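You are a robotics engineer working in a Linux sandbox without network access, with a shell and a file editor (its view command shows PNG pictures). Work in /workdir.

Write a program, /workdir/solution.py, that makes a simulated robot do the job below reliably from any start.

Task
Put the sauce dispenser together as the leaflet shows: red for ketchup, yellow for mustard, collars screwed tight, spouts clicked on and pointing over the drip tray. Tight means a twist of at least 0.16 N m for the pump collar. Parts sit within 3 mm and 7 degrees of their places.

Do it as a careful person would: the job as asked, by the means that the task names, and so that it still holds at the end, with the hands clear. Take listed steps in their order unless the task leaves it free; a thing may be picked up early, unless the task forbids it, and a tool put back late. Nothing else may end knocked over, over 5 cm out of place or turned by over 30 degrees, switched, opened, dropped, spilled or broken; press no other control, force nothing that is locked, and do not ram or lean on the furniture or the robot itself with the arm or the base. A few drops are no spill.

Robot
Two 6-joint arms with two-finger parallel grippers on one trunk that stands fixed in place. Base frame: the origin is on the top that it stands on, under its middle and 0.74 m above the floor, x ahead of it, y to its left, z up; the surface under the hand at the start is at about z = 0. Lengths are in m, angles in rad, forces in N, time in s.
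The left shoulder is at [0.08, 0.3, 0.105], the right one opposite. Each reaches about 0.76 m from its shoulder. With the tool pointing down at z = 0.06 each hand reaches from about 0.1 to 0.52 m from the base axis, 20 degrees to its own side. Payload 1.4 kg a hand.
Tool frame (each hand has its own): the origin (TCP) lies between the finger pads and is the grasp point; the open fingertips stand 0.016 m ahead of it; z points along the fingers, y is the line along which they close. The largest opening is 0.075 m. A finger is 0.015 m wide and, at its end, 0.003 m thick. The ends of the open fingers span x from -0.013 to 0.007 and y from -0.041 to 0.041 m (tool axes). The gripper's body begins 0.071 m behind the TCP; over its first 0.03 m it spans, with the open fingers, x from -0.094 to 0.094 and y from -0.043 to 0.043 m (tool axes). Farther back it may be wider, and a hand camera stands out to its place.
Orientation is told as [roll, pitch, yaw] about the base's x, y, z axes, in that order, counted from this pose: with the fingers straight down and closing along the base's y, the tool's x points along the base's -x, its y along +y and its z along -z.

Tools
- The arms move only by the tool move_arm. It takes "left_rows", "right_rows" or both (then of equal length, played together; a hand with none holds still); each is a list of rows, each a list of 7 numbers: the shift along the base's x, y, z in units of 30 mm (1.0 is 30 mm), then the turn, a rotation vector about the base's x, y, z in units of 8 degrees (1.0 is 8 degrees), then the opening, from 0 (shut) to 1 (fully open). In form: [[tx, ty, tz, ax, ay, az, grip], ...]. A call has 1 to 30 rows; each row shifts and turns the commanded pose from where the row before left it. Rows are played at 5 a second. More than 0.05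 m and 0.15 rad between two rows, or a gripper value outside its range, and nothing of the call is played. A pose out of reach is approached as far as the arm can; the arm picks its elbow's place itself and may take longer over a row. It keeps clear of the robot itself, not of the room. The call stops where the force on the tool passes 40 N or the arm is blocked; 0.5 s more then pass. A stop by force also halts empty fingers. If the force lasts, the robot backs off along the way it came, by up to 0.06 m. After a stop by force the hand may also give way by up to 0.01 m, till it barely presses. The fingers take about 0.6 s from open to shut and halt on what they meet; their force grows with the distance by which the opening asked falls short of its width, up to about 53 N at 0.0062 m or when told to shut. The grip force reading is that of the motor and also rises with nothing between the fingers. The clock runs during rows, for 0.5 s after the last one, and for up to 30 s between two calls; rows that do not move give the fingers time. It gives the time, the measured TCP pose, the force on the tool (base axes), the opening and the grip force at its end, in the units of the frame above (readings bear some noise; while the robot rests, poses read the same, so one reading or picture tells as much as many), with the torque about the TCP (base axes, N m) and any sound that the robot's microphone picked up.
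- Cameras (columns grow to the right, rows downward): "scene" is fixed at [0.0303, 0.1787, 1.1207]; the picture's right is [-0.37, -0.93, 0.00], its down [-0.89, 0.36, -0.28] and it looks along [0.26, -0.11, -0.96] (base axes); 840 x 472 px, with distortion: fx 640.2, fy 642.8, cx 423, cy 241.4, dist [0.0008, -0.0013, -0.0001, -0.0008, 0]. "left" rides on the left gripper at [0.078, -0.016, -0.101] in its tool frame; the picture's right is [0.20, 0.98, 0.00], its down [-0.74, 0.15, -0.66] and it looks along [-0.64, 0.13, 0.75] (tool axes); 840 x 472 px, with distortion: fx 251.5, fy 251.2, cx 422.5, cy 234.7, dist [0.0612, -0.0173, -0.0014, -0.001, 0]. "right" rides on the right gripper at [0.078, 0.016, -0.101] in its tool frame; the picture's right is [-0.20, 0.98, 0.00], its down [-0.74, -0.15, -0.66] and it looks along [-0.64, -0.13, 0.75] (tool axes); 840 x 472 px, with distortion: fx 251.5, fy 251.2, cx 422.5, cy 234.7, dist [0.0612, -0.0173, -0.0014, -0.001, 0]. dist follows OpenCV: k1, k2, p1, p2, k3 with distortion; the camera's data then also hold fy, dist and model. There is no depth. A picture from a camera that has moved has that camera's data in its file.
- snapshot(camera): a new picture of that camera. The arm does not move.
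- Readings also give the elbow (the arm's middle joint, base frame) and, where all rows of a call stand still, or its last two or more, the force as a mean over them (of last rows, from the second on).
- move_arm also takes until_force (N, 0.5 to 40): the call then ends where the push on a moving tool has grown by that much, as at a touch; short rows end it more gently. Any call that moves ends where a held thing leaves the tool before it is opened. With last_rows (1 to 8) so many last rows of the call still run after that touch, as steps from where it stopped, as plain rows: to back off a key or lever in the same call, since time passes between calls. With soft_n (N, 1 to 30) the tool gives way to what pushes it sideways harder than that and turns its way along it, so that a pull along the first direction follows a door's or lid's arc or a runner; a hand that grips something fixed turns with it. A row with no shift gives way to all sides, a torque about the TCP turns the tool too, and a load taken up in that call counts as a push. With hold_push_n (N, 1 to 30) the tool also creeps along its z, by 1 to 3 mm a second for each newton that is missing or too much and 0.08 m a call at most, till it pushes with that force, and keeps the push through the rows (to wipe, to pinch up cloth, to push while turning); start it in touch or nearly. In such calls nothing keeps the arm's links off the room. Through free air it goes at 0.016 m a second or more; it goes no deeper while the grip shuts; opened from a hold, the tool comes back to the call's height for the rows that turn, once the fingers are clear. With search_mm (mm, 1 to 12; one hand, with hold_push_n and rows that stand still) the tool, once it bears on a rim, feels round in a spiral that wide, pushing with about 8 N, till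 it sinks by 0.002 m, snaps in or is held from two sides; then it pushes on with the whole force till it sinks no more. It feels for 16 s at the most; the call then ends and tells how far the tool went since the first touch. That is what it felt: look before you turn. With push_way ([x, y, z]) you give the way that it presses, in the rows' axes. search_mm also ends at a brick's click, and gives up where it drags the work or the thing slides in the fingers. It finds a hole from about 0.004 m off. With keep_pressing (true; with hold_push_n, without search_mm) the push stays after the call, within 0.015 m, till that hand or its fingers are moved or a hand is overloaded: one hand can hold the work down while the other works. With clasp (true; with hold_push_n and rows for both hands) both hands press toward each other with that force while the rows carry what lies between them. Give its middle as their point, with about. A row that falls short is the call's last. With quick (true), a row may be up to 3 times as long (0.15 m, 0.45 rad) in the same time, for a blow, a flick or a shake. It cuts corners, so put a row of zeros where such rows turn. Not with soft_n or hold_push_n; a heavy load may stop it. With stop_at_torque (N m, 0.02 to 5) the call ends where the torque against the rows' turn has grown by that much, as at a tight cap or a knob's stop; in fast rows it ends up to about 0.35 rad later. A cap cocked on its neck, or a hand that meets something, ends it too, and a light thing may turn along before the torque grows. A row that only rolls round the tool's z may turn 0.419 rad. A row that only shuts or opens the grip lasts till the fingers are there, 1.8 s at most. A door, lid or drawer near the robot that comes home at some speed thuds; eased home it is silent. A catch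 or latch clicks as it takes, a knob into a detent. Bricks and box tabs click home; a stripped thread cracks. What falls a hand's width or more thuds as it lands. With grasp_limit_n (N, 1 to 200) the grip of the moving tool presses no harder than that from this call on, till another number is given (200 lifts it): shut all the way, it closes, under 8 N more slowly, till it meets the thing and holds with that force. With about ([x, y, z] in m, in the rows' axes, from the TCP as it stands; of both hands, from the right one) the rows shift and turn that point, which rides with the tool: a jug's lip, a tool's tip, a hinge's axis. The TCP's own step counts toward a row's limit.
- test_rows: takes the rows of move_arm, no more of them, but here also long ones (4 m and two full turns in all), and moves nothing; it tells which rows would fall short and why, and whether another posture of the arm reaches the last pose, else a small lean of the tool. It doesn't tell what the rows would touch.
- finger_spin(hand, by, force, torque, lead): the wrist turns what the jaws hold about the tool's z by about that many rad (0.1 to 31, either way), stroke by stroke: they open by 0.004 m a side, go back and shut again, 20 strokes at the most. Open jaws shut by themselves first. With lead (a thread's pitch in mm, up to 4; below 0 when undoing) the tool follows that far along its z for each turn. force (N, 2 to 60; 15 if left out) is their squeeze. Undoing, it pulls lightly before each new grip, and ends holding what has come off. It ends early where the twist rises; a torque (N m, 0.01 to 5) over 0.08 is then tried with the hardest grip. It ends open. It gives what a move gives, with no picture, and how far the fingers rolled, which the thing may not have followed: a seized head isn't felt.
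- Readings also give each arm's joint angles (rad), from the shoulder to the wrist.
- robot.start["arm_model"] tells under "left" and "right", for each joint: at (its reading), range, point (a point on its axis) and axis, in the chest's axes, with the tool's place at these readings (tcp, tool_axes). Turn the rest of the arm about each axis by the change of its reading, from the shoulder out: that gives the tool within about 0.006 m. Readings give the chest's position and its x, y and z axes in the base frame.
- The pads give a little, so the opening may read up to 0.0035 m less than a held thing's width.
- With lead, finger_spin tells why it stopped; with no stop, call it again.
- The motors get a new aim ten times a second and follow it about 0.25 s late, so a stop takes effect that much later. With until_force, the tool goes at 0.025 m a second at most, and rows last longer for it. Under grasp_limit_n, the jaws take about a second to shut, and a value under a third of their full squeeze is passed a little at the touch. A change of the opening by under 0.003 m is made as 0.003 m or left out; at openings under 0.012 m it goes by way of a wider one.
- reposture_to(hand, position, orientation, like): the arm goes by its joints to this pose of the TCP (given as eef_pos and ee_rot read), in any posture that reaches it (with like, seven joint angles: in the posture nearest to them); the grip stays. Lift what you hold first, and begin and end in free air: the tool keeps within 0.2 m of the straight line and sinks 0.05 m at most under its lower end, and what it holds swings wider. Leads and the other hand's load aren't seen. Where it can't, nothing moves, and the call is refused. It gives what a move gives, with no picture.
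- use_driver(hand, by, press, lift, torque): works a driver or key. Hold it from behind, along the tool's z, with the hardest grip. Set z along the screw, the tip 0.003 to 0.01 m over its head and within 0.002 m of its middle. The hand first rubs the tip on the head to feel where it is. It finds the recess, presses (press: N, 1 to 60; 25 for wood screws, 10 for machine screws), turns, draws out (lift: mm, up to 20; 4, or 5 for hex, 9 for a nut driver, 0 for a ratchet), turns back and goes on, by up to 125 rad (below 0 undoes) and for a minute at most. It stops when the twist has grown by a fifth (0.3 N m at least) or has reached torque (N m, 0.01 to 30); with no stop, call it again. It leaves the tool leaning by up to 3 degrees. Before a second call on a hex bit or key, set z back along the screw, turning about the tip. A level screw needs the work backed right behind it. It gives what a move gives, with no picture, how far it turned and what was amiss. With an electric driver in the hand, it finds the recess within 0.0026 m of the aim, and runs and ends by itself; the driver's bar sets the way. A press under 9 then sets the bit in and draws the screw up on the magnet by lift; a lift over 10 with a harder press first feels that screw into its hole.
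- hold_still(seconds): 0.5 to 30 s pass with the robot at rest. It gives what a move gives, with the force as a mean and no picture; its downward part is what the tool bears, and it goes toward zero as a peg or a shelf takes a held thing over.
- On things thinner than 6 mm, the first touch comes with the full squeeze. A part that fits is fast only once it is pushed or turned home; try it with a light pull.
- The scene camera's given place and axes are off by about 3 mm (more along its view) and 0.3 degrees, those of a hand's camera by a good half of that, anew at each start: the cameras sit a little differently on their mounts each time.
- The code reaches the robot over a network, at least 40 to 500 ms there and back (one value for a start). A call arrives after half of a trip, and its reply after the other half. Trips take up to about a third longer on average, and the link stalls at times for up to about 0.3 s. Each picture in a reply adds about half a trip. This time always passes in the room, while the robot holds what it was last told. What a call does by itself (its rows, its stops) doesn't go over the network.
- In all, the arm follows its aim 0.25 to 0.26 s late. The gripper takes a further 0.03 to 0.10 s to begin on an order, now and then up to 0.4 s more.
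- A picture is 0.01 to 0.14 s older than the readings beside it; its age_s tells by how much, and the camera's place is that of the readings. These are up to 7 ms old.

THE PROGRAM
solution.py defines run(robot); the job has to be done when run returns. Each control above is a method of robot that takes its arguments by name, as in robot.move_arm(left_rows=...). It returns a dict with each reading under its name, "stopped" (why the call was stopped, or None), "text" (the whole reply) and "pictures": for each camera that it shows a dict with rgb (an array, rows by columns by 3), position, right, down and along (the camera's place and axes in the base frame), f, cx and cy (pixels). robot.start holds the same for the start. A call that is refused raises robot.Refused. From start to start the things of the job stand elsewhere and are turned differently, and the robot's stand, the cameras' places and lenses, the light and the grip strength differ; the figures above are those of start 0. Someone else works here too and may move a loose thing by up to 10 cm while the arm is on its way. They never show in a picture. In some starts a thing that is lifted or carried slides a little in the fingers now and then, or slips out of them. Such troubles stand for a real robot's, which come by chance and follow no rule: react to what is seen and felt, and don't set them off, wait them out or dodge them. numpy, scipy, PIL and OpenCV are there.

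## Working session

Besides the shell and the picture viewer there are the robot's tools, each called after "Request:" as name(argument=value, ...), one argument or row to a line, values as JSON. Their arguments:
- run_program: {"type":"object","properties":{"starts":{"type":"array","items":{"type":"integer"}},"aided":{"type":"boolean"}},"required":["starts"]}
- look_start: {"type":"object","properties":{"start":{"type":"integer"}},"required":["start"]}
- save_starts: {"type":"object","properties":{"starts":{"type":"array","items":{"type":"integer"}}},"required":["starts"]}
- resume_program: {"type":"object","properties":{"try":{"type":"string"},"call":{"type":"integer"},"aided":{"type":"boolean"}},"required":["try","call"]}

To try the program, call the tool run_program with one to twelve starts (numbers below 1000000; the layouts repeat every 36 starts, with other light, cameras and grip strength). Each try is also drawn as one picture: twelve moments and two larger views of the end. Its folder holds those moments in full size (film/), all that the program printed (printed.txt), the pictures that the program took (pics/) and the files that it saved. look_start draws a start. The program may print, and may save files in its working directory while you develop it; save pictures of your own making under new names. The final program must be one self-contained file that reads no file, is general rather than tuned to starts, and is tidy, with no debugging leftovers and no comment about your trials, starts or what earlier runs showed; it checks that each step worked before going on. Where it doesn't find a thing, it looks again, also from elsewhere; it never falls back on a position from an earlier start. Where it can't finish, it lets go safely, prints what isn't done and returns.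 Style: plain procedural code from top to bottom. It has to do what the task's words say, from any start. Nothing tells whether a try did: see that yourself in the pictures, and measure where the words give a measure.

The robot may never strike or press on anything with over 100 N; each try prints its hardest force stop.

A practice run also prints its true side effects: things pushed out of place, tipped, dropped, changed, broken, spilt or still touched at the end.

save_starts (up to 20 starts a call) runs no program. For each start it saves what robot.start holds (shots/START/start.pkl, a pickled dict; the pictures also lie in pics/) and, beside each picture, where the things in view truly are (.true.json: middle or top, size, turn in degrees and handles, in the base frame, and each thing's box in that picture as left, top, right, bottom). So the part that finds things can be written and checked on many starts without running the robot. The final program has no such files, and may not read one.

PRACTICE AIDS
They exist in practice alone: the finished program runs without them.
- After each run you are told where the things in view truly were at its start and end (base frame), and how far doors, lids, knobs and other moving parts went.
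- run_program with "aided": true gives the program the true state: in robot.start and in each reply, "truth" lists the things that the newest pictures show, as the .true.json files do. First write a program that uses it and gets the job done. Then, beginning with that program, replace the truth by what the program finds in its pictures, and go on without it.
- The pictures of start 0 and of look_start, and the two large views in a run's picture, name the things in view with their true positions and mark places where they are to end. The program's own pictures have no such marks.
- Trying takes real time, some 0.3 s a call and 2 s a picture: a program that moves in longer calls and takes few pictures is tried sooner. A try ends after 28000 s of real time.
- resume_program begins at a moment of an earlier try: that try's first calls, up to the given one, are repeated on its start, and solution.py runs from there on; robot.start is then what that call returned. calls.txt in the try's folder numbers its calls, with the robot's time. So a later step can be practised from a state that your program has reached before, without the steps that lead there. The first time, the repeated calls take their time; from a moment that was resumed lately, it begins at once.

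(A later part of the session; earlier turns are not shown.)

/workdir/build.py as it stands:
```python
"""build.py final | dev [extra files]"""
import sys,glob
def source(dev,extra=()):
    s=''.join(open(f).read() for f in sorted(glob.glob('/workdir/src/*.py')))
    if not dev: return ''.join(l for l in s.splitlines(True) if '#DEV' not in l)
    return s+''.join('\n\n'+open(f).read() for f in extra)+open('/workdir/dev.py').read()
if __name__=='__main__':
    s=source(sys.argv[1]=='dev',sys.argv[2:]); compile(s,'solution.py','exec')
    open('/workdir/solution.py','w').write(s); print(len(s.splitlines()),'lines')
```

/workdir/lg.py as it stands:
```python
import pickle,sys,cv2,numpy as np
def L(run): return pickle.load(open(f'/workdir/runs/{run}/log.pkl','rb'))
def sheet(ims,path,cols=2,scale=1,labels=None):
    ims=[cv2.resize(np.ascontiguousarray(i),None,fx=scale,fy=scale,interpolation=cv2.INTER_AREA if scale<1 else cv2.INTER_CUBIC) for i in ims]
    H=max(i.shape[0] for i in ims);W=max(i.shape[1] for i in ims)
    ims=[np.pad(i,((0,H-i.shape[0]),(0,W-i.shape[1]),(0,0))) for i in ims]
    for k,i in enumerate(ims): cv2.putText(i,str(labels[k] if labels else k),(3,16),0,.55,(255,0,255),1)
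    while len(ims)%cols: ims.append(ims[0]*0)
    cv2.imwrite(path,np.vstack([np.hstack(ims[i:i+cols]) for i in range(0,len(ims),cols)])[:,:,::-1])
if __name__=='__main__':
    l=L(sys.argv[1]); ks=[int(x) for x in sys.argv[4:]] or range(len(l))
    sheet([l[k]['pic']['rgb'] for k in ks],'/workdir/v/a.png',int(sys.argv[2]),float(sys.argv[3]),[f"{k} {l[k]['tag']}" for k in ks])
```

```bash
cd /workdir; head -90 runs/012_start21/dbg.txt | cut -c1-200; echo; grep -E "OFFSET|RESULT|PLAN|NOTE|Error|BLOCK" runs/012_start21/dbg.txt | sed 's/np.float64//g' | cut -c1-260
```

```text
[27 47s] calibration [0.77 0.84 0.89 0.8  0.79 0.81 0.8  0.81 0.8  0.77 0.78] {'left': (array([-0.2 , -0.11, -0.58, -1.75,  0.97,  0.12]), array([-10.7,  -0.8,   1.6,   0.5,   0.5,  -0.1])), 'right': 
[27 47s] PLAN tray left 1.69 tilt 0.0 [-0.955  0.305  1.858  1.012 -0.017 -0.626]
[30 58s]   see pre tray 0.59 [-0.236  2.467 -0.404] truth err [1.103 3.355 0.096]
[32 61s]   arrived [ 1.169 -0.198 -3.827]
[33 61s]   see at tray 0.58 [-0.662  1.112  0.258] truth err [0.385 4.445 0.354]
[34 62s]   settle True [ 0.396 -0.162 -0.762]
[35 63s]   closed 0.0022 50.0
[37 65s]    held 0.93 [-0.008  0.646  3.379] 0.7 te [-1.815  3.324 -3.276]
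[39 70s]    disp 0.74 te [-0.166 -0.912  0.131] held 0.98 [ 0.009 -0.212  1.927] 0.9 te [-0.369  2.177 -0.897] [-0.    -0.    19.646]
[41 72s]    disp 0.69 te [-0.88  -3.    -0.057] held 0.95 [-0.004 -0.293  1.173] 0.4 te [-1.74   0.671  0.444]
[41 72s]      0 [-0.    -0.     7.318] [ 1.776 -4.543 -0.664  0.437 -1.116 -0.461]
[43 73s]      1 [-0.    -0.     1.186] [ 0.436 -0.482  0.563 -0.028 -0.764 -0.082]
[45 74s]      2 [0.    0.    3.567] [ 0.606 -0.263  0.087  0.9   -0.811  0.199]
[47 76s]      3 [0.    0.    3.818] [ 0.508 -0.339  0.036  1.362 -1.238  0.855]
[49 77s]      4 [-0.     0.     1.267] [-1.084 -0.56   0.547 -0.172  0.019 -0.6  ]
[51 78s]      5 [0.    0.    1.468] [-0.265 -0.19   0.506 -0.594 -0.207 -0.685]
[53 79s]      6 [0.    0.    1.448] [ 0.248  0.507  0.51   0.839 -0.579 -0.324]
[55 81s]      7 [0.    0.    1.948] [-0.271 -0.018  0.41  -0.664 -0.102 -0.53 ]
[57 82s]      8 [0.  0.  2.5] [ 0.355  0.668  0.3   -0.467 -0.376 -0.052]
[59 83s]      9 [0.    0.    3.701] [-0.368  1.155  0.06   1.594 -0.498  0.529]
[61 84s]      10 [-0.     0.     1.407] [ 0.007 -0.577  0.519  1.039 -0.469 -0.304]
[63 86s]      11 [-0.     0.     1.058] [-0.249 -0.405  0.588  0.781 -0.396 -0.138]
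[65 87s]      12 [-0.     0.     1.949] [-0.115 -0.504  0.41  -0.798 -0.206 -0.246]
[67 88s]      13 [ 0.    -0.     3.122] [ 0.553  0.171  0.176  0.96  -0.547  0.49 ]
[68 89s]    disp 0.73 te [-0.541 -2.678  0.099] held 0.84 [ 0.005 -0.418 -0.215] -0.2 te [-1.048  1.288  1.581]
[75 95s]   OFFSET (0, 0) from [-0.    0.    2.56] to [-0.     0.    -2.756] [np.float64(1.9), np.float64(1.9), np.float64(1.8), np.float64(1.8), np.float64(-0.1), np.float64(-1.7)] disp 0.75 te [-0.45
[76 97s]     lower [-0.    -0.    -0.281] [0.0, -1.5, 4.0]
[76 97s]   BLOCKED
[79 100s]    disp 0.73 te [-1.402 -1.294  0.812]
[79 100s] RESULT ('drip tray', [0.266, 0.065, 0.019], 89.0, 2, [0.004, 0.033])
[79 100s] PLAN barrel left 0.95 tilt 23.96841327095578 [-0.514  0.052  1.773  0.927 -0.033 -0.02 ]
[82 106s]   see pre barrel 0.89 [-1.233 -2.131  1.657] truth err [-0.602 -2.493  1.156]
[83 108s]   arrived [ 0.614 -2.43  -0.746]
[84 108s]   see at barrel 0.83 [-0.109 -0.321  0.374] truth err [-0.572 -2.721  1.529]
[85 109s]   settle True [ 0.419 -0.489 -0.836]
[86 110s]   closed 0.0348 49.8
[88 112s]    held 0.81 [ 0.622 -0.003 -0.422] -0.0 te [-0.912 -1.943  1.773]
[90 116s]    disp 0.85 te [ 0.495  0.929 -0.521] held 0.84 [ 0.682  0.049 -0.277] 0.1 te [ 0.203  0.461 -0.279] [-0.294 -1.078 19.546]
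[92 118s]    disp 0.83 te [ 0.458  1.034 -0.798] held 0.87 [ 0.669  0.055 -0.265] 0.1 te [ 0.169  0.963 -0.842]
[92 118s]      0 [-2.848 -0.777  5.189] [ 2.758 -0.807 -0.238 -0.07  -0.204  0.076]
[94 120s]      1 [-0.81  -0.233  3.79 ] [ 0.777 -0.211  0.042 -0.106 -0.186  0.156]
[96 121s]      2 [ 0.665 -0.109  4.248] [-0.55   0.469 -0.05  -0.07  -0.107  0.169]
[98 122s]      3 [-0.647 -0.127  3.749] [ 0.584 -0.215  0.05  -0.107 -0.173  0.168]
[100 123s]      4 [-0.623 -0.076  3.746] [ 0.537 -0.246  0.051 -0.111 -0.177  0.175]
[102 124s]      5 [-0.655  0.005  3.829] [ 0.518 -0.331  0.034 -0.121 -0.176  0.183]
[104 126s]      6 [-0.586 -0.28   3.7  ] [ 0.609 -0.052  0.06  -0.084 -0.183  0.136]
[106 127s]      7 [-0.705 -0.033  3.802] [ 0.581 -0.324  0.04  -0.116 -0.173  0.174]
[108 128s]      8 [0.22  0.001 3.831] [-0.225  0.138  0.034 -0.101 -0.131  0.18 ]
[108 128s]    disp 0.81 te [ 0.115  0.733 -0.732] held 0.86 [ 0.676  0.117 -0.283] 0.1 te [-0.199  0.516 -0.147]
[111 130s]   OFFSET (0, 0) from [0.22  0.001 3.831] to [ 0.414  0.117 -5.743] [np.float64(0.2), np.float64(-6.7)] disp 0.83 te [ 0.422  0.972 -1.145] held 0.80 [ 0.334  0.149 -0.308] -0.2 te [ 0.363  
[112 133s]     lower [ -1.132   0.09  -21.922] [0.7, -1.0, 0.2]
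[113 134s]     lower [ -1.372   0.015 -36.925] [0.5, -0.2, -1.0]
[114 136s]     lower [ -1.532   0.08  -52.72 ] [-0.8, -0.4, -0.1]
[115 138s]     lower [ -1.348   0.238 -66.432] [1.1, -0.9, 1.1]
[116 140s]     lower [ -1.754  -0.032 -73.629] [2.5, -0.5, 0.5]
[119 142s]    disp 0.74 te [ 0.273  0.635 -1.018]
[119 142s] RESULT ('pump barrel', [0.349, 0.128, 0.078], 29.0, 0, [0.029, 0.126])
[119 142s] PLAN barrel right 1.17 tilt 24.227802097803725 [ 0.846  0.298  1.463  0.887 -0.028 -0.093]
[123 151s]   see pre barrel 0.88 [-1.112 -0.6   -0.599] truth err [-0.904 -0.918 -1.099]
[124 153s]   arrived [ 2.685  0.69  -4.068]
[125 153s]   see at barrel 0.84 [-0.34   1.037 -0.228] truth err [-1.12   0.144 -1.328]
[127 155s]   settle True [-0.329 -0.368 -0.919]
[128 157s]   closed 0.0348 49.7
[130 159s]    held 0.78 [ 0.241  0.929 -0.229] 0.2 te [-1.072  0.467 -0.015]
[132 163s]    disp 0.78 te [ 1.457 -0.081  1.516] held 0.82 [ 0.374  0.863 -0.02 ] 0.4 te [ 0.584 -0.652  1.389] [-2.777  0.598 18.171]
[134 164s]    disp 0.78 te [ 1.182 -0.124  1.613] held 0.81 [ 0.368  0.85  -0.27 ] 0.3 te [-0.051  0.148  2.006]
[134 164s]      0 [0.642 0.578 0.556] [ 2.446  1.57   0.689  0.212 -0.292 -0.047]
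[136 166s]      1 [ 1.595 -0.02   0.637] [ 1.344  1.334  0.673  0.207 -0.246 -0.154]
[138 167s]      2 [ 2.596 -0.006  1.486] [ 0.625  0.612  0.503  0.184 -0.189 -0.147]
[140 168s]      3 [ 2.644 -0.06   1.557] [ 0.551  0.617  0.489  0.165 -0.184 -0.152]
[142 170s]      4 [ 2.765 -0.052  2.1  ] [ 0.462  0.517  0.38   0.17  -0.175 -0.149]
[144 171s]      5 [ 2.797 -0.095  2.262] [ 0.406  0.522  0.348  0.154 -0.171 -0.14 ]
[146 172s]      6 [ 2.79  -0.147  2.894] [ 0.364  0.552  0.221  0.156 -0.168 -0.142]
[148 173s]      7 [ 2.746 -0.158  3.842] [ 0.366  0.565  0.032  0.124 -0.125 -0.135]
[150 175s]      8 [2.728 0.076 3.875] [ 0.545  0.412  0.025  0.117 -0.121 -0.101]
[152 176s]      9 [3.425 0.095 3.87 ] [ 0.055 -0.09   0.026  0.071 -0.106 -0.108]
[152 176s]    disp 0.77 te [0.396 0.189 1.378] held 0.80 [ 0.38   0.702 -0.158] 0.4 te [ 0.165 -0.26   1.098]
[159 182s]   OFFSET (3.5, 0) from [3.425 0.095 3.87 ] to [ 3.702  0.024 -0.319] [np.float64(-1.1), np.float64(-1.5), np.float64(-1.5), np.float64(-1.5), np.float64(-2.4), np.float64(-2.3)] disp 0.79 t
[162 185s]    disp 0.77 te [0.537 0.576 1.305] held 0.83 [-0.375  0.532  0.127] -0.2 te [-0.322  0.011  1.121]
[162 185s]      0 [-4.537 -0.272  3.199] [ 0.505  0.862  0.16   0.101 -0.058 -0.045]
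[164 186s]      1 [-4.599 -0.203  3.151] [ 0.599  0.857  0.17   0.075 -0.055 -0.03 ]
[166 188s]      2 [-4.52  -0.194  3.143] [ 0.549  0.796  0.171  0.09  -0.073 -0.031]
[168 189s]      3 [-4.319 -0.246  3.115] [ 0.367  0.692  0.177  0.049 -0.063 -0.032]
[170 190s]      4 [-4.28   0.003  3.276] [ 0.511  0.484  0.145  0.057 -0.068  0.013]
[172 191s]      5 [-4.273  0.038  3.478] [ 0.527  0.451  0.104  0.08  -0.079  0.018]
[174 192s]      6 [-4.184  0.037  3.44 ] [ 0.463  0.389  0.112  0.088 -0.066  0.017]
[176 194s]      7 [-4.217 -0.236  3.251] [ 0.3    0.612  0.15   0.078 -0.052 -0.025]
[178 195s]      8 [-4.144 -0.154  3.271] [ 0.305  0.503  0.146  0.071 -0.06  -0.005]
[180 196s]      9 [-4.128  0.074  3.474] [ 0.45   0.326  0.105  0.069 -0.072  0.028]
[182 198s]      10 [-4.159 -0.179  3.585] [ 0.293  0.524  0.083  0.087 -0.051 -0.007]

[27 47s] PLAN tray left 1.69 tilt 0.0 [-0.955  0.305  1.858  1.012 -0.017 -0.626]
[75 95s]   OFFSET (0, 0) from [-0.    0.    2.56] to [-0.     0.    -2.756] [(1.9), (1.9), (1.8), (1.8), (-0.1), (-1.7)] disp 0.75 te [-0.455 -2.046 -0.522] held 0.73 [ 0.009 -0.337  1.39 ] 1.6 te [-0.94   1.775 -0.845]
[76 97s]   BLOCKED
[79 100s] RESULT ('drip tray', [0.266, 0.065, 0.019], 89.0, 2, [0.004, 0.033])
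[79 100s] PLAN barrel left 0.95 tilt 23.96841327095578 [-0.514  0.052  1.773  0.927 -0.033 -0.02 ]
[111 130s]   OFFSET (0, 0) from [0.22  0.001 3.831] to [ 0.414  0.117 -5.743] [(0.2), (-6.7)] disp 0.83 te [ 0.422  0.972 -1.145] held 0.80 [ 0.334  0.149 -0.308] -0.2 te [ 0.363  0.024 -1.119]
[119 142s] RESULT ('pump barrel', [0.349, 0.128, 0.078], 29.0, 0, [0.029, 0.126])
[119 142s] PLAN barrel right 1.17 tilt 24.227802097803725 [ 0.846  0.298  1.463  0.887 -0.028 -0.093]
[159 182s]   OFFSET (3.5, 0) from [3.425 0.095 3.87 ] to [ 3.702  0.024 -0.319] [(-1.1), (-1.5), (-1.5), (-1.5), (-2.4), (-2.3)] disp 0.79 te [-0.01   0.387 -0.095] held 0.81 [ 0.405  0.611 -0.137] 0.4 te [-0.395  0.595 -0.631]
[196 209s]   OFFSET (-3.5, 0) from [-3.997  0.509  3.622] to [-3.699 -0.081 -0.268] [(0.8), (-1.0), (-1.2), (-1.2), (-1.7), (-1.7)] disp 0.75 te [ 0.558  0.241 -0.929] held 0.83 [-0.355  0.303  0.189] -0.1 te [ 0.636 -0.146 -0.489]
[226 230s]   OFFSET (0, 3.5) from [0.24  3.323 4.708] to [ 0.817  3.239 -0.432] [(-0.2), (-1.3), (-1.2), (-1.2), (-1.8), (-1.6)] disp 0.77 te [ 0.373  0.088 -0.446] held 0.78 [ 0.236  0.024 -0.202] 0.3 te [-0.1    0.094 -1.081]
[240 242s]   OFFSET (0, -3.5) from [-0.455 -3.555  4.975] to [-0.226 -3.727 -0.45 ] [(1.1), (-0.8), (-1.5), (-1.5), (-2.3), (-2.1)] disp 0.76 te [ 0.686  0.054 -0.543] held 0.81 [ 0.473  0.211 -0.26 ] 0.5 te [-0.061  0.123 -0.246]
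[259 256s]   OFFSET (2.5, 0) from [ 2.369 -0.245  3.484] to [ -0.142  -0.352 -13.084] [(0.2), (-1.9), (-2.1), (-2.2), (-14.3)] disp 0.75 te [0.633 0.51  0.441] held 0.74 [ 0.876 -0.011 -0.619] 0.7 te [0.174 0.664 0.938]
[272 267s]   OFFSET (-2.5, 0) from [-2.47   0.112  4.234] to [ -1.232   0.329 -14.949] [(-0.1), (-1.8), (-1.8), (-1.9), (-15.5)] disp 0.74 te [0.307 0.389 0.5  ] held 0.77 [ 0.893 -0.271 -0.903] 0.8 te [-0.47   0.028  0.187]
[289 280s]   OFFSET (0, 2.5) from [0.034 2.336 2.811] to [ -0.439   0.807 -12.624] [(-2.4), (-3.2), (-3.2), (-3.3), (-14.6)] disp 0.75 te [0.334 0.489 0.202] held 0.76 [ 1.166 -0.245 -1.473] 1.0 te [-0.279  0.15   0.131]
[306 294s]   OFFSET (0, -2.5) from [-0.442 -2.688  3.916] to [ -0.767  -0.711 -14.5  ] [(-0.2), (-2.3), (-3.6), (-3.6), (-15.7)] disp 0.76 te [0.525 0.45  0.349] held 0.74 [ 1.706 -0.168 -1.976] 1.5 te [-0.515  0.213  0.377]
[334 313s]   OFFSET (1.5, 0) from [ 1.309 -0.127  4.588] to [ 0.235 -0.185 -6.831] [(-1.1), (-3.0), (-3.3), (-7.7)] disp 0.74 te [0.177 0.584 0.077] held 0.79 [ 2.654 -0.084 -2.467] 2.3 te [-0.678 -0.212 -0.172]
[349 326s]   OFFSET (-1.5, 0) from [-1.348 -0.085  4.357] to [ -0.685   0.027 -15.904] [(-1.0), (-3.3), (-3.5), (-5.7), (-17.3)] disp 0.76 te [0.229 0.493 0.167] held 0.79 [ 2.179 -0.059 -2.601] 1.9 te [-0.191  0.321  0.828]
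[364 338s]   OFFSET (0, 1.5) from [-0.034  1.577  2.267] to [ -0.252   0.745 -15.229] [(-2.8), (-3.3), (-3.2), (-3.3), (-16.8)] disp 0.77 te [0.161 0.473 0.349] held 0.82 [ 2.748 -0.074 -2.956] 2.4 te [0.096 0.272 0.602]
[375 347s]   OFFSET (0, -1.5) from [-0.276 -1.452  4.786] to [-0.13  -1.003 -5.075] [(-0.6), (-3.3), (-6.4)] disp 0.76 te [0.328 0.2   0.21 ] held 0.80 [ 3.106 -0.044 -3.024] 2.8 te [0.277 0.146 0.76 ]
[384 355s]   OFFSET (0, 0) from [-0.144  0.253  3.155] to [ 0.005  0.331 -6.447] [(-2.3), (-5.0), (-7.9)] disp 0.74 te [0.244 0.361 0.291] held 0.78 [ 3.273 -0.114 -3.146] 2.9 te [-0.272  0.081  0.376]
[391 365s] RESULT ('pump barrel', [0.348, 0.007, 0.078], -47.0, 0, [0.029, 0.126])
[391 365s] PLAN ball right 1.9 tilt 35.405383284243655 [0.995 0.508 1.16  0.782 0.023 0.009]
[413 392s] RESULT ('valve ball', [0.349, 0.127, 0.043], 152.0, 19, [0.03, 0.055])
[413 392s] PLAN ball right 1.56 tilt 23.925168485451906 [ 0.845  0.304  1.374  0.976 -0.027 -0.104]
[431 413s]   NOTE move_arm None heard: thud
[433 416s] RESULT ('valve ball', [0.347, 0.008, 0.043], -2.0, 12, [0.03, 0.055])
[433 416s] PLAN spring left 1.05 tilt 24.20019560047636 [-0.518  0.049  1.703  0.996 -0.016 -0.018]
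[460 449s]   NOTE move_arm stopped in row 2 (left hand): the held thing left the tool; the commanded pose is now the measured one stopped in row 2 (left hand): the held thing left the tool; the commanded pose is now the measured one
[461 450s]   OFFSET (0, 0) from [-0.201  0.089  5.188] to [  4.956   0.984 -12.21 ] [(-0.3), (-5.1), (-5.4), (-5.5), (-14.9)] disp 0.76 te [-0.511  0.474 -0.66 ] held 0.21 [-0.06   2.263 -1.302] 0.4 te [62.348  1.142 32.656]
[465 455s] RESULT ('pump spring', [0.27, 0.091, 0.024], -179.0, 92, [0.005, 0.042])
[465 455s] PLAN spring left 1.28 tilt 23.55105331704891 [-0.774  0.342  1.354  1.062 -0.019 -0.023]
[491 484s]   OFFSET (3.5, 0) from [ 2.897 -0.027  4.44 ] to [ 2.497  0.192 -2.873] [(1.5), (-1.6), (-4.0), (-4.1), (-4.4), (-4.4)] disp 0.76 te [-1.371 -1.083 -0.676] held 0.75 [ 0.876  1.079 -1.469] -2.2 te [ 2.373 -3.796 -4.181]
[503 494s]   OFFSET (-3.5, 0) from [-3.741  0.113  3.949] to [-0.896  0.224 -3.034] [(1.6), (-1.7), (-2.4), (-2.4), (-2.8), (-2.9)] disp 0.75 te [-0.982 -1.064 -0.246] held 0.80 [ 1.21   0.76  -1.674] -1.7 te [ 2.904 -4.092 -3.984]
[519 507s]   OFFSET (0, 3.5) from [0.166 3.455 2.334] to [ 1.098  3.523 -4.064] [(-2.6), (-4.4), (-4.5), (-4.5), (-4.9), (-4.9)] disp 0.74 te [-1.164 -1.103 -0.43 ] held 0.92 [-0.298  0.765 -0.012] -2.2 te [ 3.298 -5.119 -5.123]
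[535 520s]   OFFSET (0, -3.5) from [-0.276 -3.294  3.426] to [ 0.43  -3.14  -3.602] [(-0.9), (-3.6), (-3.9), (-3.9), (-4.2), (-4.3)] disp 0.73 te [-0.677 -0.544 -0.405] held 0.92 [-0.148  0.653 -0.146] -2.1 te [ 4.135 -4.719 -5.748]
[557 537s]   OFFSET (2.5, 0) from [2.657 0.06  3.478] to [ 3.208  0.168 -4.334] [(-1.2), (-4.4), (-4.9), (-4.9), (-5.4), (-5.4)] disp 0.74 te [-0.789 -0.482 -0.198] held 0.87 [-0.119  0.583 -0.168] -2.1 te [ 4.263 -4.428 -5.31 ]
[569 548s]   OFFSET (-2.5, 0) from [-2.918 -0.083  4.163] to [-2.251 -0.151 -3.704] [(-0.9), (-4.2), (-4.4), (-4.4), (-4.7), (-4.9)] disp 0.73 te [-0.392 -0.488 -0.454] held 0.90 [-0.046  0.621 -0.241] -2.0 te [ 4.493 -4.72  -4.858]
[606 574s]   OFFSET (0, 2.5) from [-0.19   2.182  4.636] to [ 0.776  2.11  -4.021] [(1.4), (-1.3), (-4.4), (-4.5), (-5.0), (-4.8)] disp 0.73 te [-0.503 -0.583 -0.433] held 0.92 [ 0.059  0.55  -0.292] -1.8 te [ 4.335 -4.367 -5.199]
[626 590s]   OFFSET (0, -2.5) from [-0.582 -2.45   3.471] to [ 0.269 -2.37  -3.996] [(0.1), (-3.0), (-4.3), (-4.4), (-4.9), (-4.9)] disp 0.73 te [-0.646 -0.744 -0.367] held 0.95 [-0.117  0.582 -0.14 ] -1.9 te [ 3.878 -5.18  -5.144]
[644 605s]   OFFSET (1.5, 0) from [ 1.41  -0.019  3.524] to [ 2.099  0.258 -4.458] [(-0.9), (-5.0), (-5.1), (-5.1), (-5.4), (-5.5)] disp 0.74 te [-0.79  -0.609 -0.254] held 0.95 [-0.021  0.518 -0.248] -1.9 te [ 3.701 -4.628 -5.473]
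[664 620s]   OFFSET (-1.5, 0) from [-2.048 -0.001  4.5  ] to [-1.31   0.074 -4.109] [(-2.5), (-4.7), (-4.8), (-4.8), (-5.1), (-5.1)] disp 0.74 te [-0.501 -0.49  -0.26 ] held 0.89 [-0.127  0.597 -0.121] -1.6 te [ 4.733 -5.215 -5.242]
[684 636s]   OFFSET (0, 1.5) from [-0.221  1.688  3.579] to [ 0.636  1.615 -4.2  ] [(-0.8), (-3.7), (-4.7), (-4.7), (-5.1), (-5.1)] disp 0.72 te [-0.582 -0.506 -0.356] held 0.95 [-0.18   0.614 -0.062] -1.6 te [ 4.867 -4.581 -5.343]
[698 648s]   OFFSET (0, -1.5) from [-0.423 -1.198  3.102] to [ 0.158 -1.228 -4.048] [(-2.0), (-4.5), (-4.6), (-4.6), (-5.0), (-5.0)] disp 0.73 te [-0.476 -0.57  -0.451] held 0.95 [ 0.014  0.51  -0.224] -1.5 te [ 4.748 -5.037 -5.266]
[712 660s]   OFFSET (0, 0) from [-0.715 -0.059  4.963] to [ 0.519  0.222 -4.416] [(-0.2), (-4.6), (-4.8), (-4.8), (-5.1), (-5.1)] disp 0.73 te [-0.761 -0.764 -0.28 ] held 0.86 [-0.146  0.585 -0.05 ] -1.4 te [ 4.672 -5.619 -5.488]
[713 661s]   BLOCKED
[716 664s] RESULT ('pump spring', [0.354, 0.001, 0.138], 33.0, 70, [0.114, 0.162])
[716 664s] PLAN plunger right 1.27 tilt 35.13453219191174 [0.99  0.529 1.041 0.885 0.029 0.01 ]
ValueError: cannot convert float NaN to integer
```

```bash
cd /workdir; grep -n "" runs/012_start21/dbg.txt | sed 's/np.float64//g' | awk -F'[][ ]' '{print}' | grep -E "^\S*\[(39[1-9]|4[0-8][0-9]|71[6-9]|7[23][0-9]) " | cut -c1-190 | head -90; python show.py 012_start21 30 33 37 39 68 79 -s 1.15 -g 1.8
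```

```text
190:[391 365s]    disp 0.76 te [0.034 1.049 0.42 ]
191:[391 365s] RESULT ('pump barrel', [0.348, 0.007, 0.078], -47.0, 0, [0.029, 0.126])
192:[391 365s] PLAN ball right 1.9 tilt 35.405383284243655 [0.995 0.508 1.16  0.782 0.023 0.009]
193:[394 370s]   see pre ball 0.48 [-3.166  0.08   0.003] truth err [-3.166  0.08  -0.497]
194:[395 372s]   arrived [ 0.598 -0.593 -8.129]
195:[396 372s]   see at ball 0.65 [-1.076  0.987 -0.904] truth err [-1.076  0.987 -1.404]
196:[401 377s]   settle True [-0.386  0.027 -0.897]
197:[402 379s]   closed 0.0175 24.0
198:[404 381s]    held 0.65 [-0.089 -0.397  0.383] 0.0 te [0.133 2.045 0.035]
199:[406 385s]    disp 0.75 te [-0.13   0.936  2.36 ] held 0.69 [ 0.389  0.088 -0.174] -0.1 te [ 0.107 -0.174  2.49 ] [-1.513  1.795 21.597]
200:[408 387s]    disp 0.68 te [-0.493  1.026  2.135] held 0.52 [ 0.602 -0.901  0.795] -0.1 te [ 1.036 -0.655  2.08 ]
201:[408 387s]      0 [-2.774  0.905  7.305] [ 1.918  1.465 -0.661  0.12  -0.126 -0.21 ]
202:[410 388s]      1 [-0.296  1.393  3.581] [ 1.219 -0.663  0.084  0.212 -0.122 -0.167]
203:[410 388s]    disp 0.66 te [-0.622  0.794  2.381] held 0.52 [0.609 0.08  0.23 ] -0.2 te [-0.53   0.343  2.86 ]
204:[413 392s]    disp 0.76 te [-0.581  0.17   3.297]
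205:[413 392s] RESULT ('valve ball', [0.349, 0.127, 0.043], 152.0, 19, [0.03, 0.055])
206:[413 392s] PLAN ball right 1.56 tilt 23.925168485451906 [ 0.845  0.304  1.374  0.976 -0.027 -0.104]
207:[416 397s]   see pre ball 0.52 [-5.039 -0.569  0.282] truth err [-5.04  -0.569 -0.218]
208:[418 400s]   arrived [ 2.131  1.007 -7.063]
209:[419 400s]   see at ball 0.24 [-1.88  -2.309  0.015] truth err [-1.88  -2.309 -0.485]
210:[421 402s]   settle True [-0.038 -0.313 -1.104]
211:[422 405s]   closed 0.0175 24.5
212:[424 406s]    held 0.48 [ 0.522 -2.109  0.206] -0.1 te [ 0.155 -1.189  0.799]
213:[426 410s]    disp 0.75 te [1.478 0.09  0.734] held 0.74 [-0.279 -1.643 -0.001] 0.1 te [ 2.614 -1.385  3.135] [-2.137  2.359 20.989]
214:[428 412s]    disp 0.73 te [1.002 0.239 1.02 ] held 0.36 [-0.071 -0.53  -0.165] 0.0 te [ 0.662 -0.854  3.714]
215:[428 412s]      0 [-3.64   1.368  2.161] [ 3.456  1.432  0.368  0.201 -0.273 -0.021]
216:[430 413s]      1 [-0.624  0.049  7.071] [ 0.08  -0.052 -0.614  0.006  0.085  0.033]
217:[430 413s]    disp 0.75 te [0.388 0.545 0.139] held 0.60 [ 0.253 -0.149  0.036] -0.1 te [ 0.083 -0.478  2.708]
218:[431 413s]   NOTE move_arm None heard: thud
219:[433 416s]    disp 0.77 te [0.342 0.888 0.728]
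220:[433 416s] RESULT ('valve ball', [0.347, 0.008, 0.043], -2.0, 12, [0.03, 0.055])
221:[433 416s] PLAN spring left 1.05 tilt 24.20019560047636 [-0.518  0.049  1.703  0.996 -0.016 -0.018]
222:[437 426s]   see pre spring 0.84 [ 2.22  -0.261 -1.213] truth err [ 2.157 -0.26  -1.213]
223:[439 428s]   arrived [ 1.526 -1.393 -0.899]
224:[440 428s]   see at spring 0.79 [ 3.994  1.021 -1.596] truth err [ 6.145  0.756 -2.81 ]
225:[446 435s]   settle False [-0.57   1.053 -2.735]
226:[447 437s]   closed 0.0252 24.4
227:[449 439s]    held 0.71 [-0.077  1.217  1.185] 1.3 te [ 7.335 -0.264 -3.39 ]
228:[451 442s]    disp 0.78 te [ 0.344  0.686 -0.284] held 0.67 [0.361 1.279 0.331] 1.1 te [ 6.468 -2.728 -4.262] [-8.903 -0.653 17.339]
229:[453 443s]    disp 0.75 te [-0.448  0.384 -0.111] held 0.76 [0.311 1.432 0.294] -0.3 te [ 5.979 -2.657 -4.602]
230:[453 443s]      0 [-1.726  0.167  4.83 ] [ 1.062 -0.795 -0.166  0.22   0.067 -0.058]
231:[455 445s]      1 [-0.201  0.089  5.188] [-0.249  0.045 -0.238  0.295  0.147 -0.06 ]
232:[455 445s]    disp 0.76 te [-0.544  0.159 -0.281] held 0.66 [0.276 1.402 0.401] -0.3 te [ 6.259 -2.705 -4.421]
233:[460 449s]   NOTE move_arm stopped in row 2 (left hand): the held thing left the tool; the commanded pose is now the measured one stopped in row 2 (left hand): the held thing left the to
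234:[461 450s]   OFFSET (0, 0) from [-0.201  0.089  5.188] to [  4.956   0.984 -12.21 ] [(-0.3), (-5.1), (-5.4), (-5.5), (-14.9)] disp 0.76 te [-0.511  0.474 -0.66 ] held 0.21 [-0.06   2.263
235:[462 452s]     lower [ -1.383   0.229 -16.738] [0.6, 0.6, 1.0]
236:[465 455s]    disp 0.80 te [-1.048  0.328 -0.252]
237:[465 455s] RESULT ('pump spring', [0.27, 0.091, 0.024], -179.0, 92, [0.005, 0.042])
238:[465 455s] PLAN spring left 1.28 tilt 23.55105331704891 [-0.774  0.342  1.354  1.062 -0.019 -0.023]
239:[469 461s]   see pre spring 0.75 [-0.15  -1.459 -2.546] truth err [-0.156 -1.49  -2.546]
240:[470 463s]   arrived [ 1.649 -1.341 -2.343]
241:[471 463s]   see at spring 0.8 [ 4.11  -2.981 -2.765] truth err [ 3.921 -4.441 -5.311]
242:[473 465s]   settle True [-0.755 -0.554 -0.721]
243:[474 467s]   closed 0.0247 24.5
244:[476 469s]    held 0.75 [ 0.452  1.006 -0.654] 0.1 te [ 4.786 -2.958 -5.351]
245:[478 473s]    disp 0.79 te [-0.05  -0.666  0.239] held 0.91 [ 0.338  0.91  -0.416] 0.2 te [ 5.529 -4.831 -3.498] [-0.217 -0.593 20.647]
246:[480 475s]    disp 0.72 te [-0.255 -0.816  0.174] held 0.87 [ 0.3    0.818 -0.36 ] 0.3 te [ 4.818 -4.489 -3.806]
247:[480 475s]      0 [ 1.763 -0.825  5.368] [ 1.553 -0.387 -0.274 -0.152 -0.12   0.197]
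248:[482 476s]      1 [ 4.919 -0.378  5.949] [-1.03   1.554 -0.39  -0.046  0.024  0.295]
249:[484 478s]      2 [ 2.897 -0.027  4.44 ] [ 0.241 -0.206 -0.088 -0.196 -0.059  0.365]
250:[484 478s]    disp 0.75 te [-0.369 -0.843  0.016] held 0.88 [ 0.296  0.834 -0.35 ] 0.3 te [ 4.809 -5.03  -3.978]
352:[716 664s]    disp 0.72 te [-0.281 -1.301 -0.187]
353:[716 664s] RESULT ('pump spring', [0.354, 0.001, 0.138], 33.0, 70, [0.114, 0.162])
354:[716 664s] PLAN plunger right 1.27 tilt 35.13453219191174 [0.99  0.529 1.041 0.885 0.029 0.01 ]
355:[720 673s]   see pre plunger 0.76 [-1.218  1.41  -1.377] truth err [-1.714  1.195 -1.378]
356:[721 675s]   arrived [-0.088 -0.121 -1.692]
357:[722 675s]   see at plunger 0.77 [-0.383  0.014  0.463] truth err [-2.139  1.225 -0.915]
358:[728 681s]   settle False [ 0.029 -0.962 -3.706]
359:[729 683s]   closed 0.0125 49.9
360:[731 684s]    held 0.74 [-0.015  0.204  0.518] -0.3 te [-1.5    1.25  -1.107]
361:[733 688s] Traceback (most recent call last):
388:[733 688s] cpu 33Traceback (most recent call last):
  File "/workdir/show.py", line 41, in <module>
    m=[m for m in lg['views'] if m['n']==n][-1]
      ~~~~~~~~~~~~~~~~~~~~~~~~~~~~~~~~~~~~~^^^^
IndexError: list index out of range
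```

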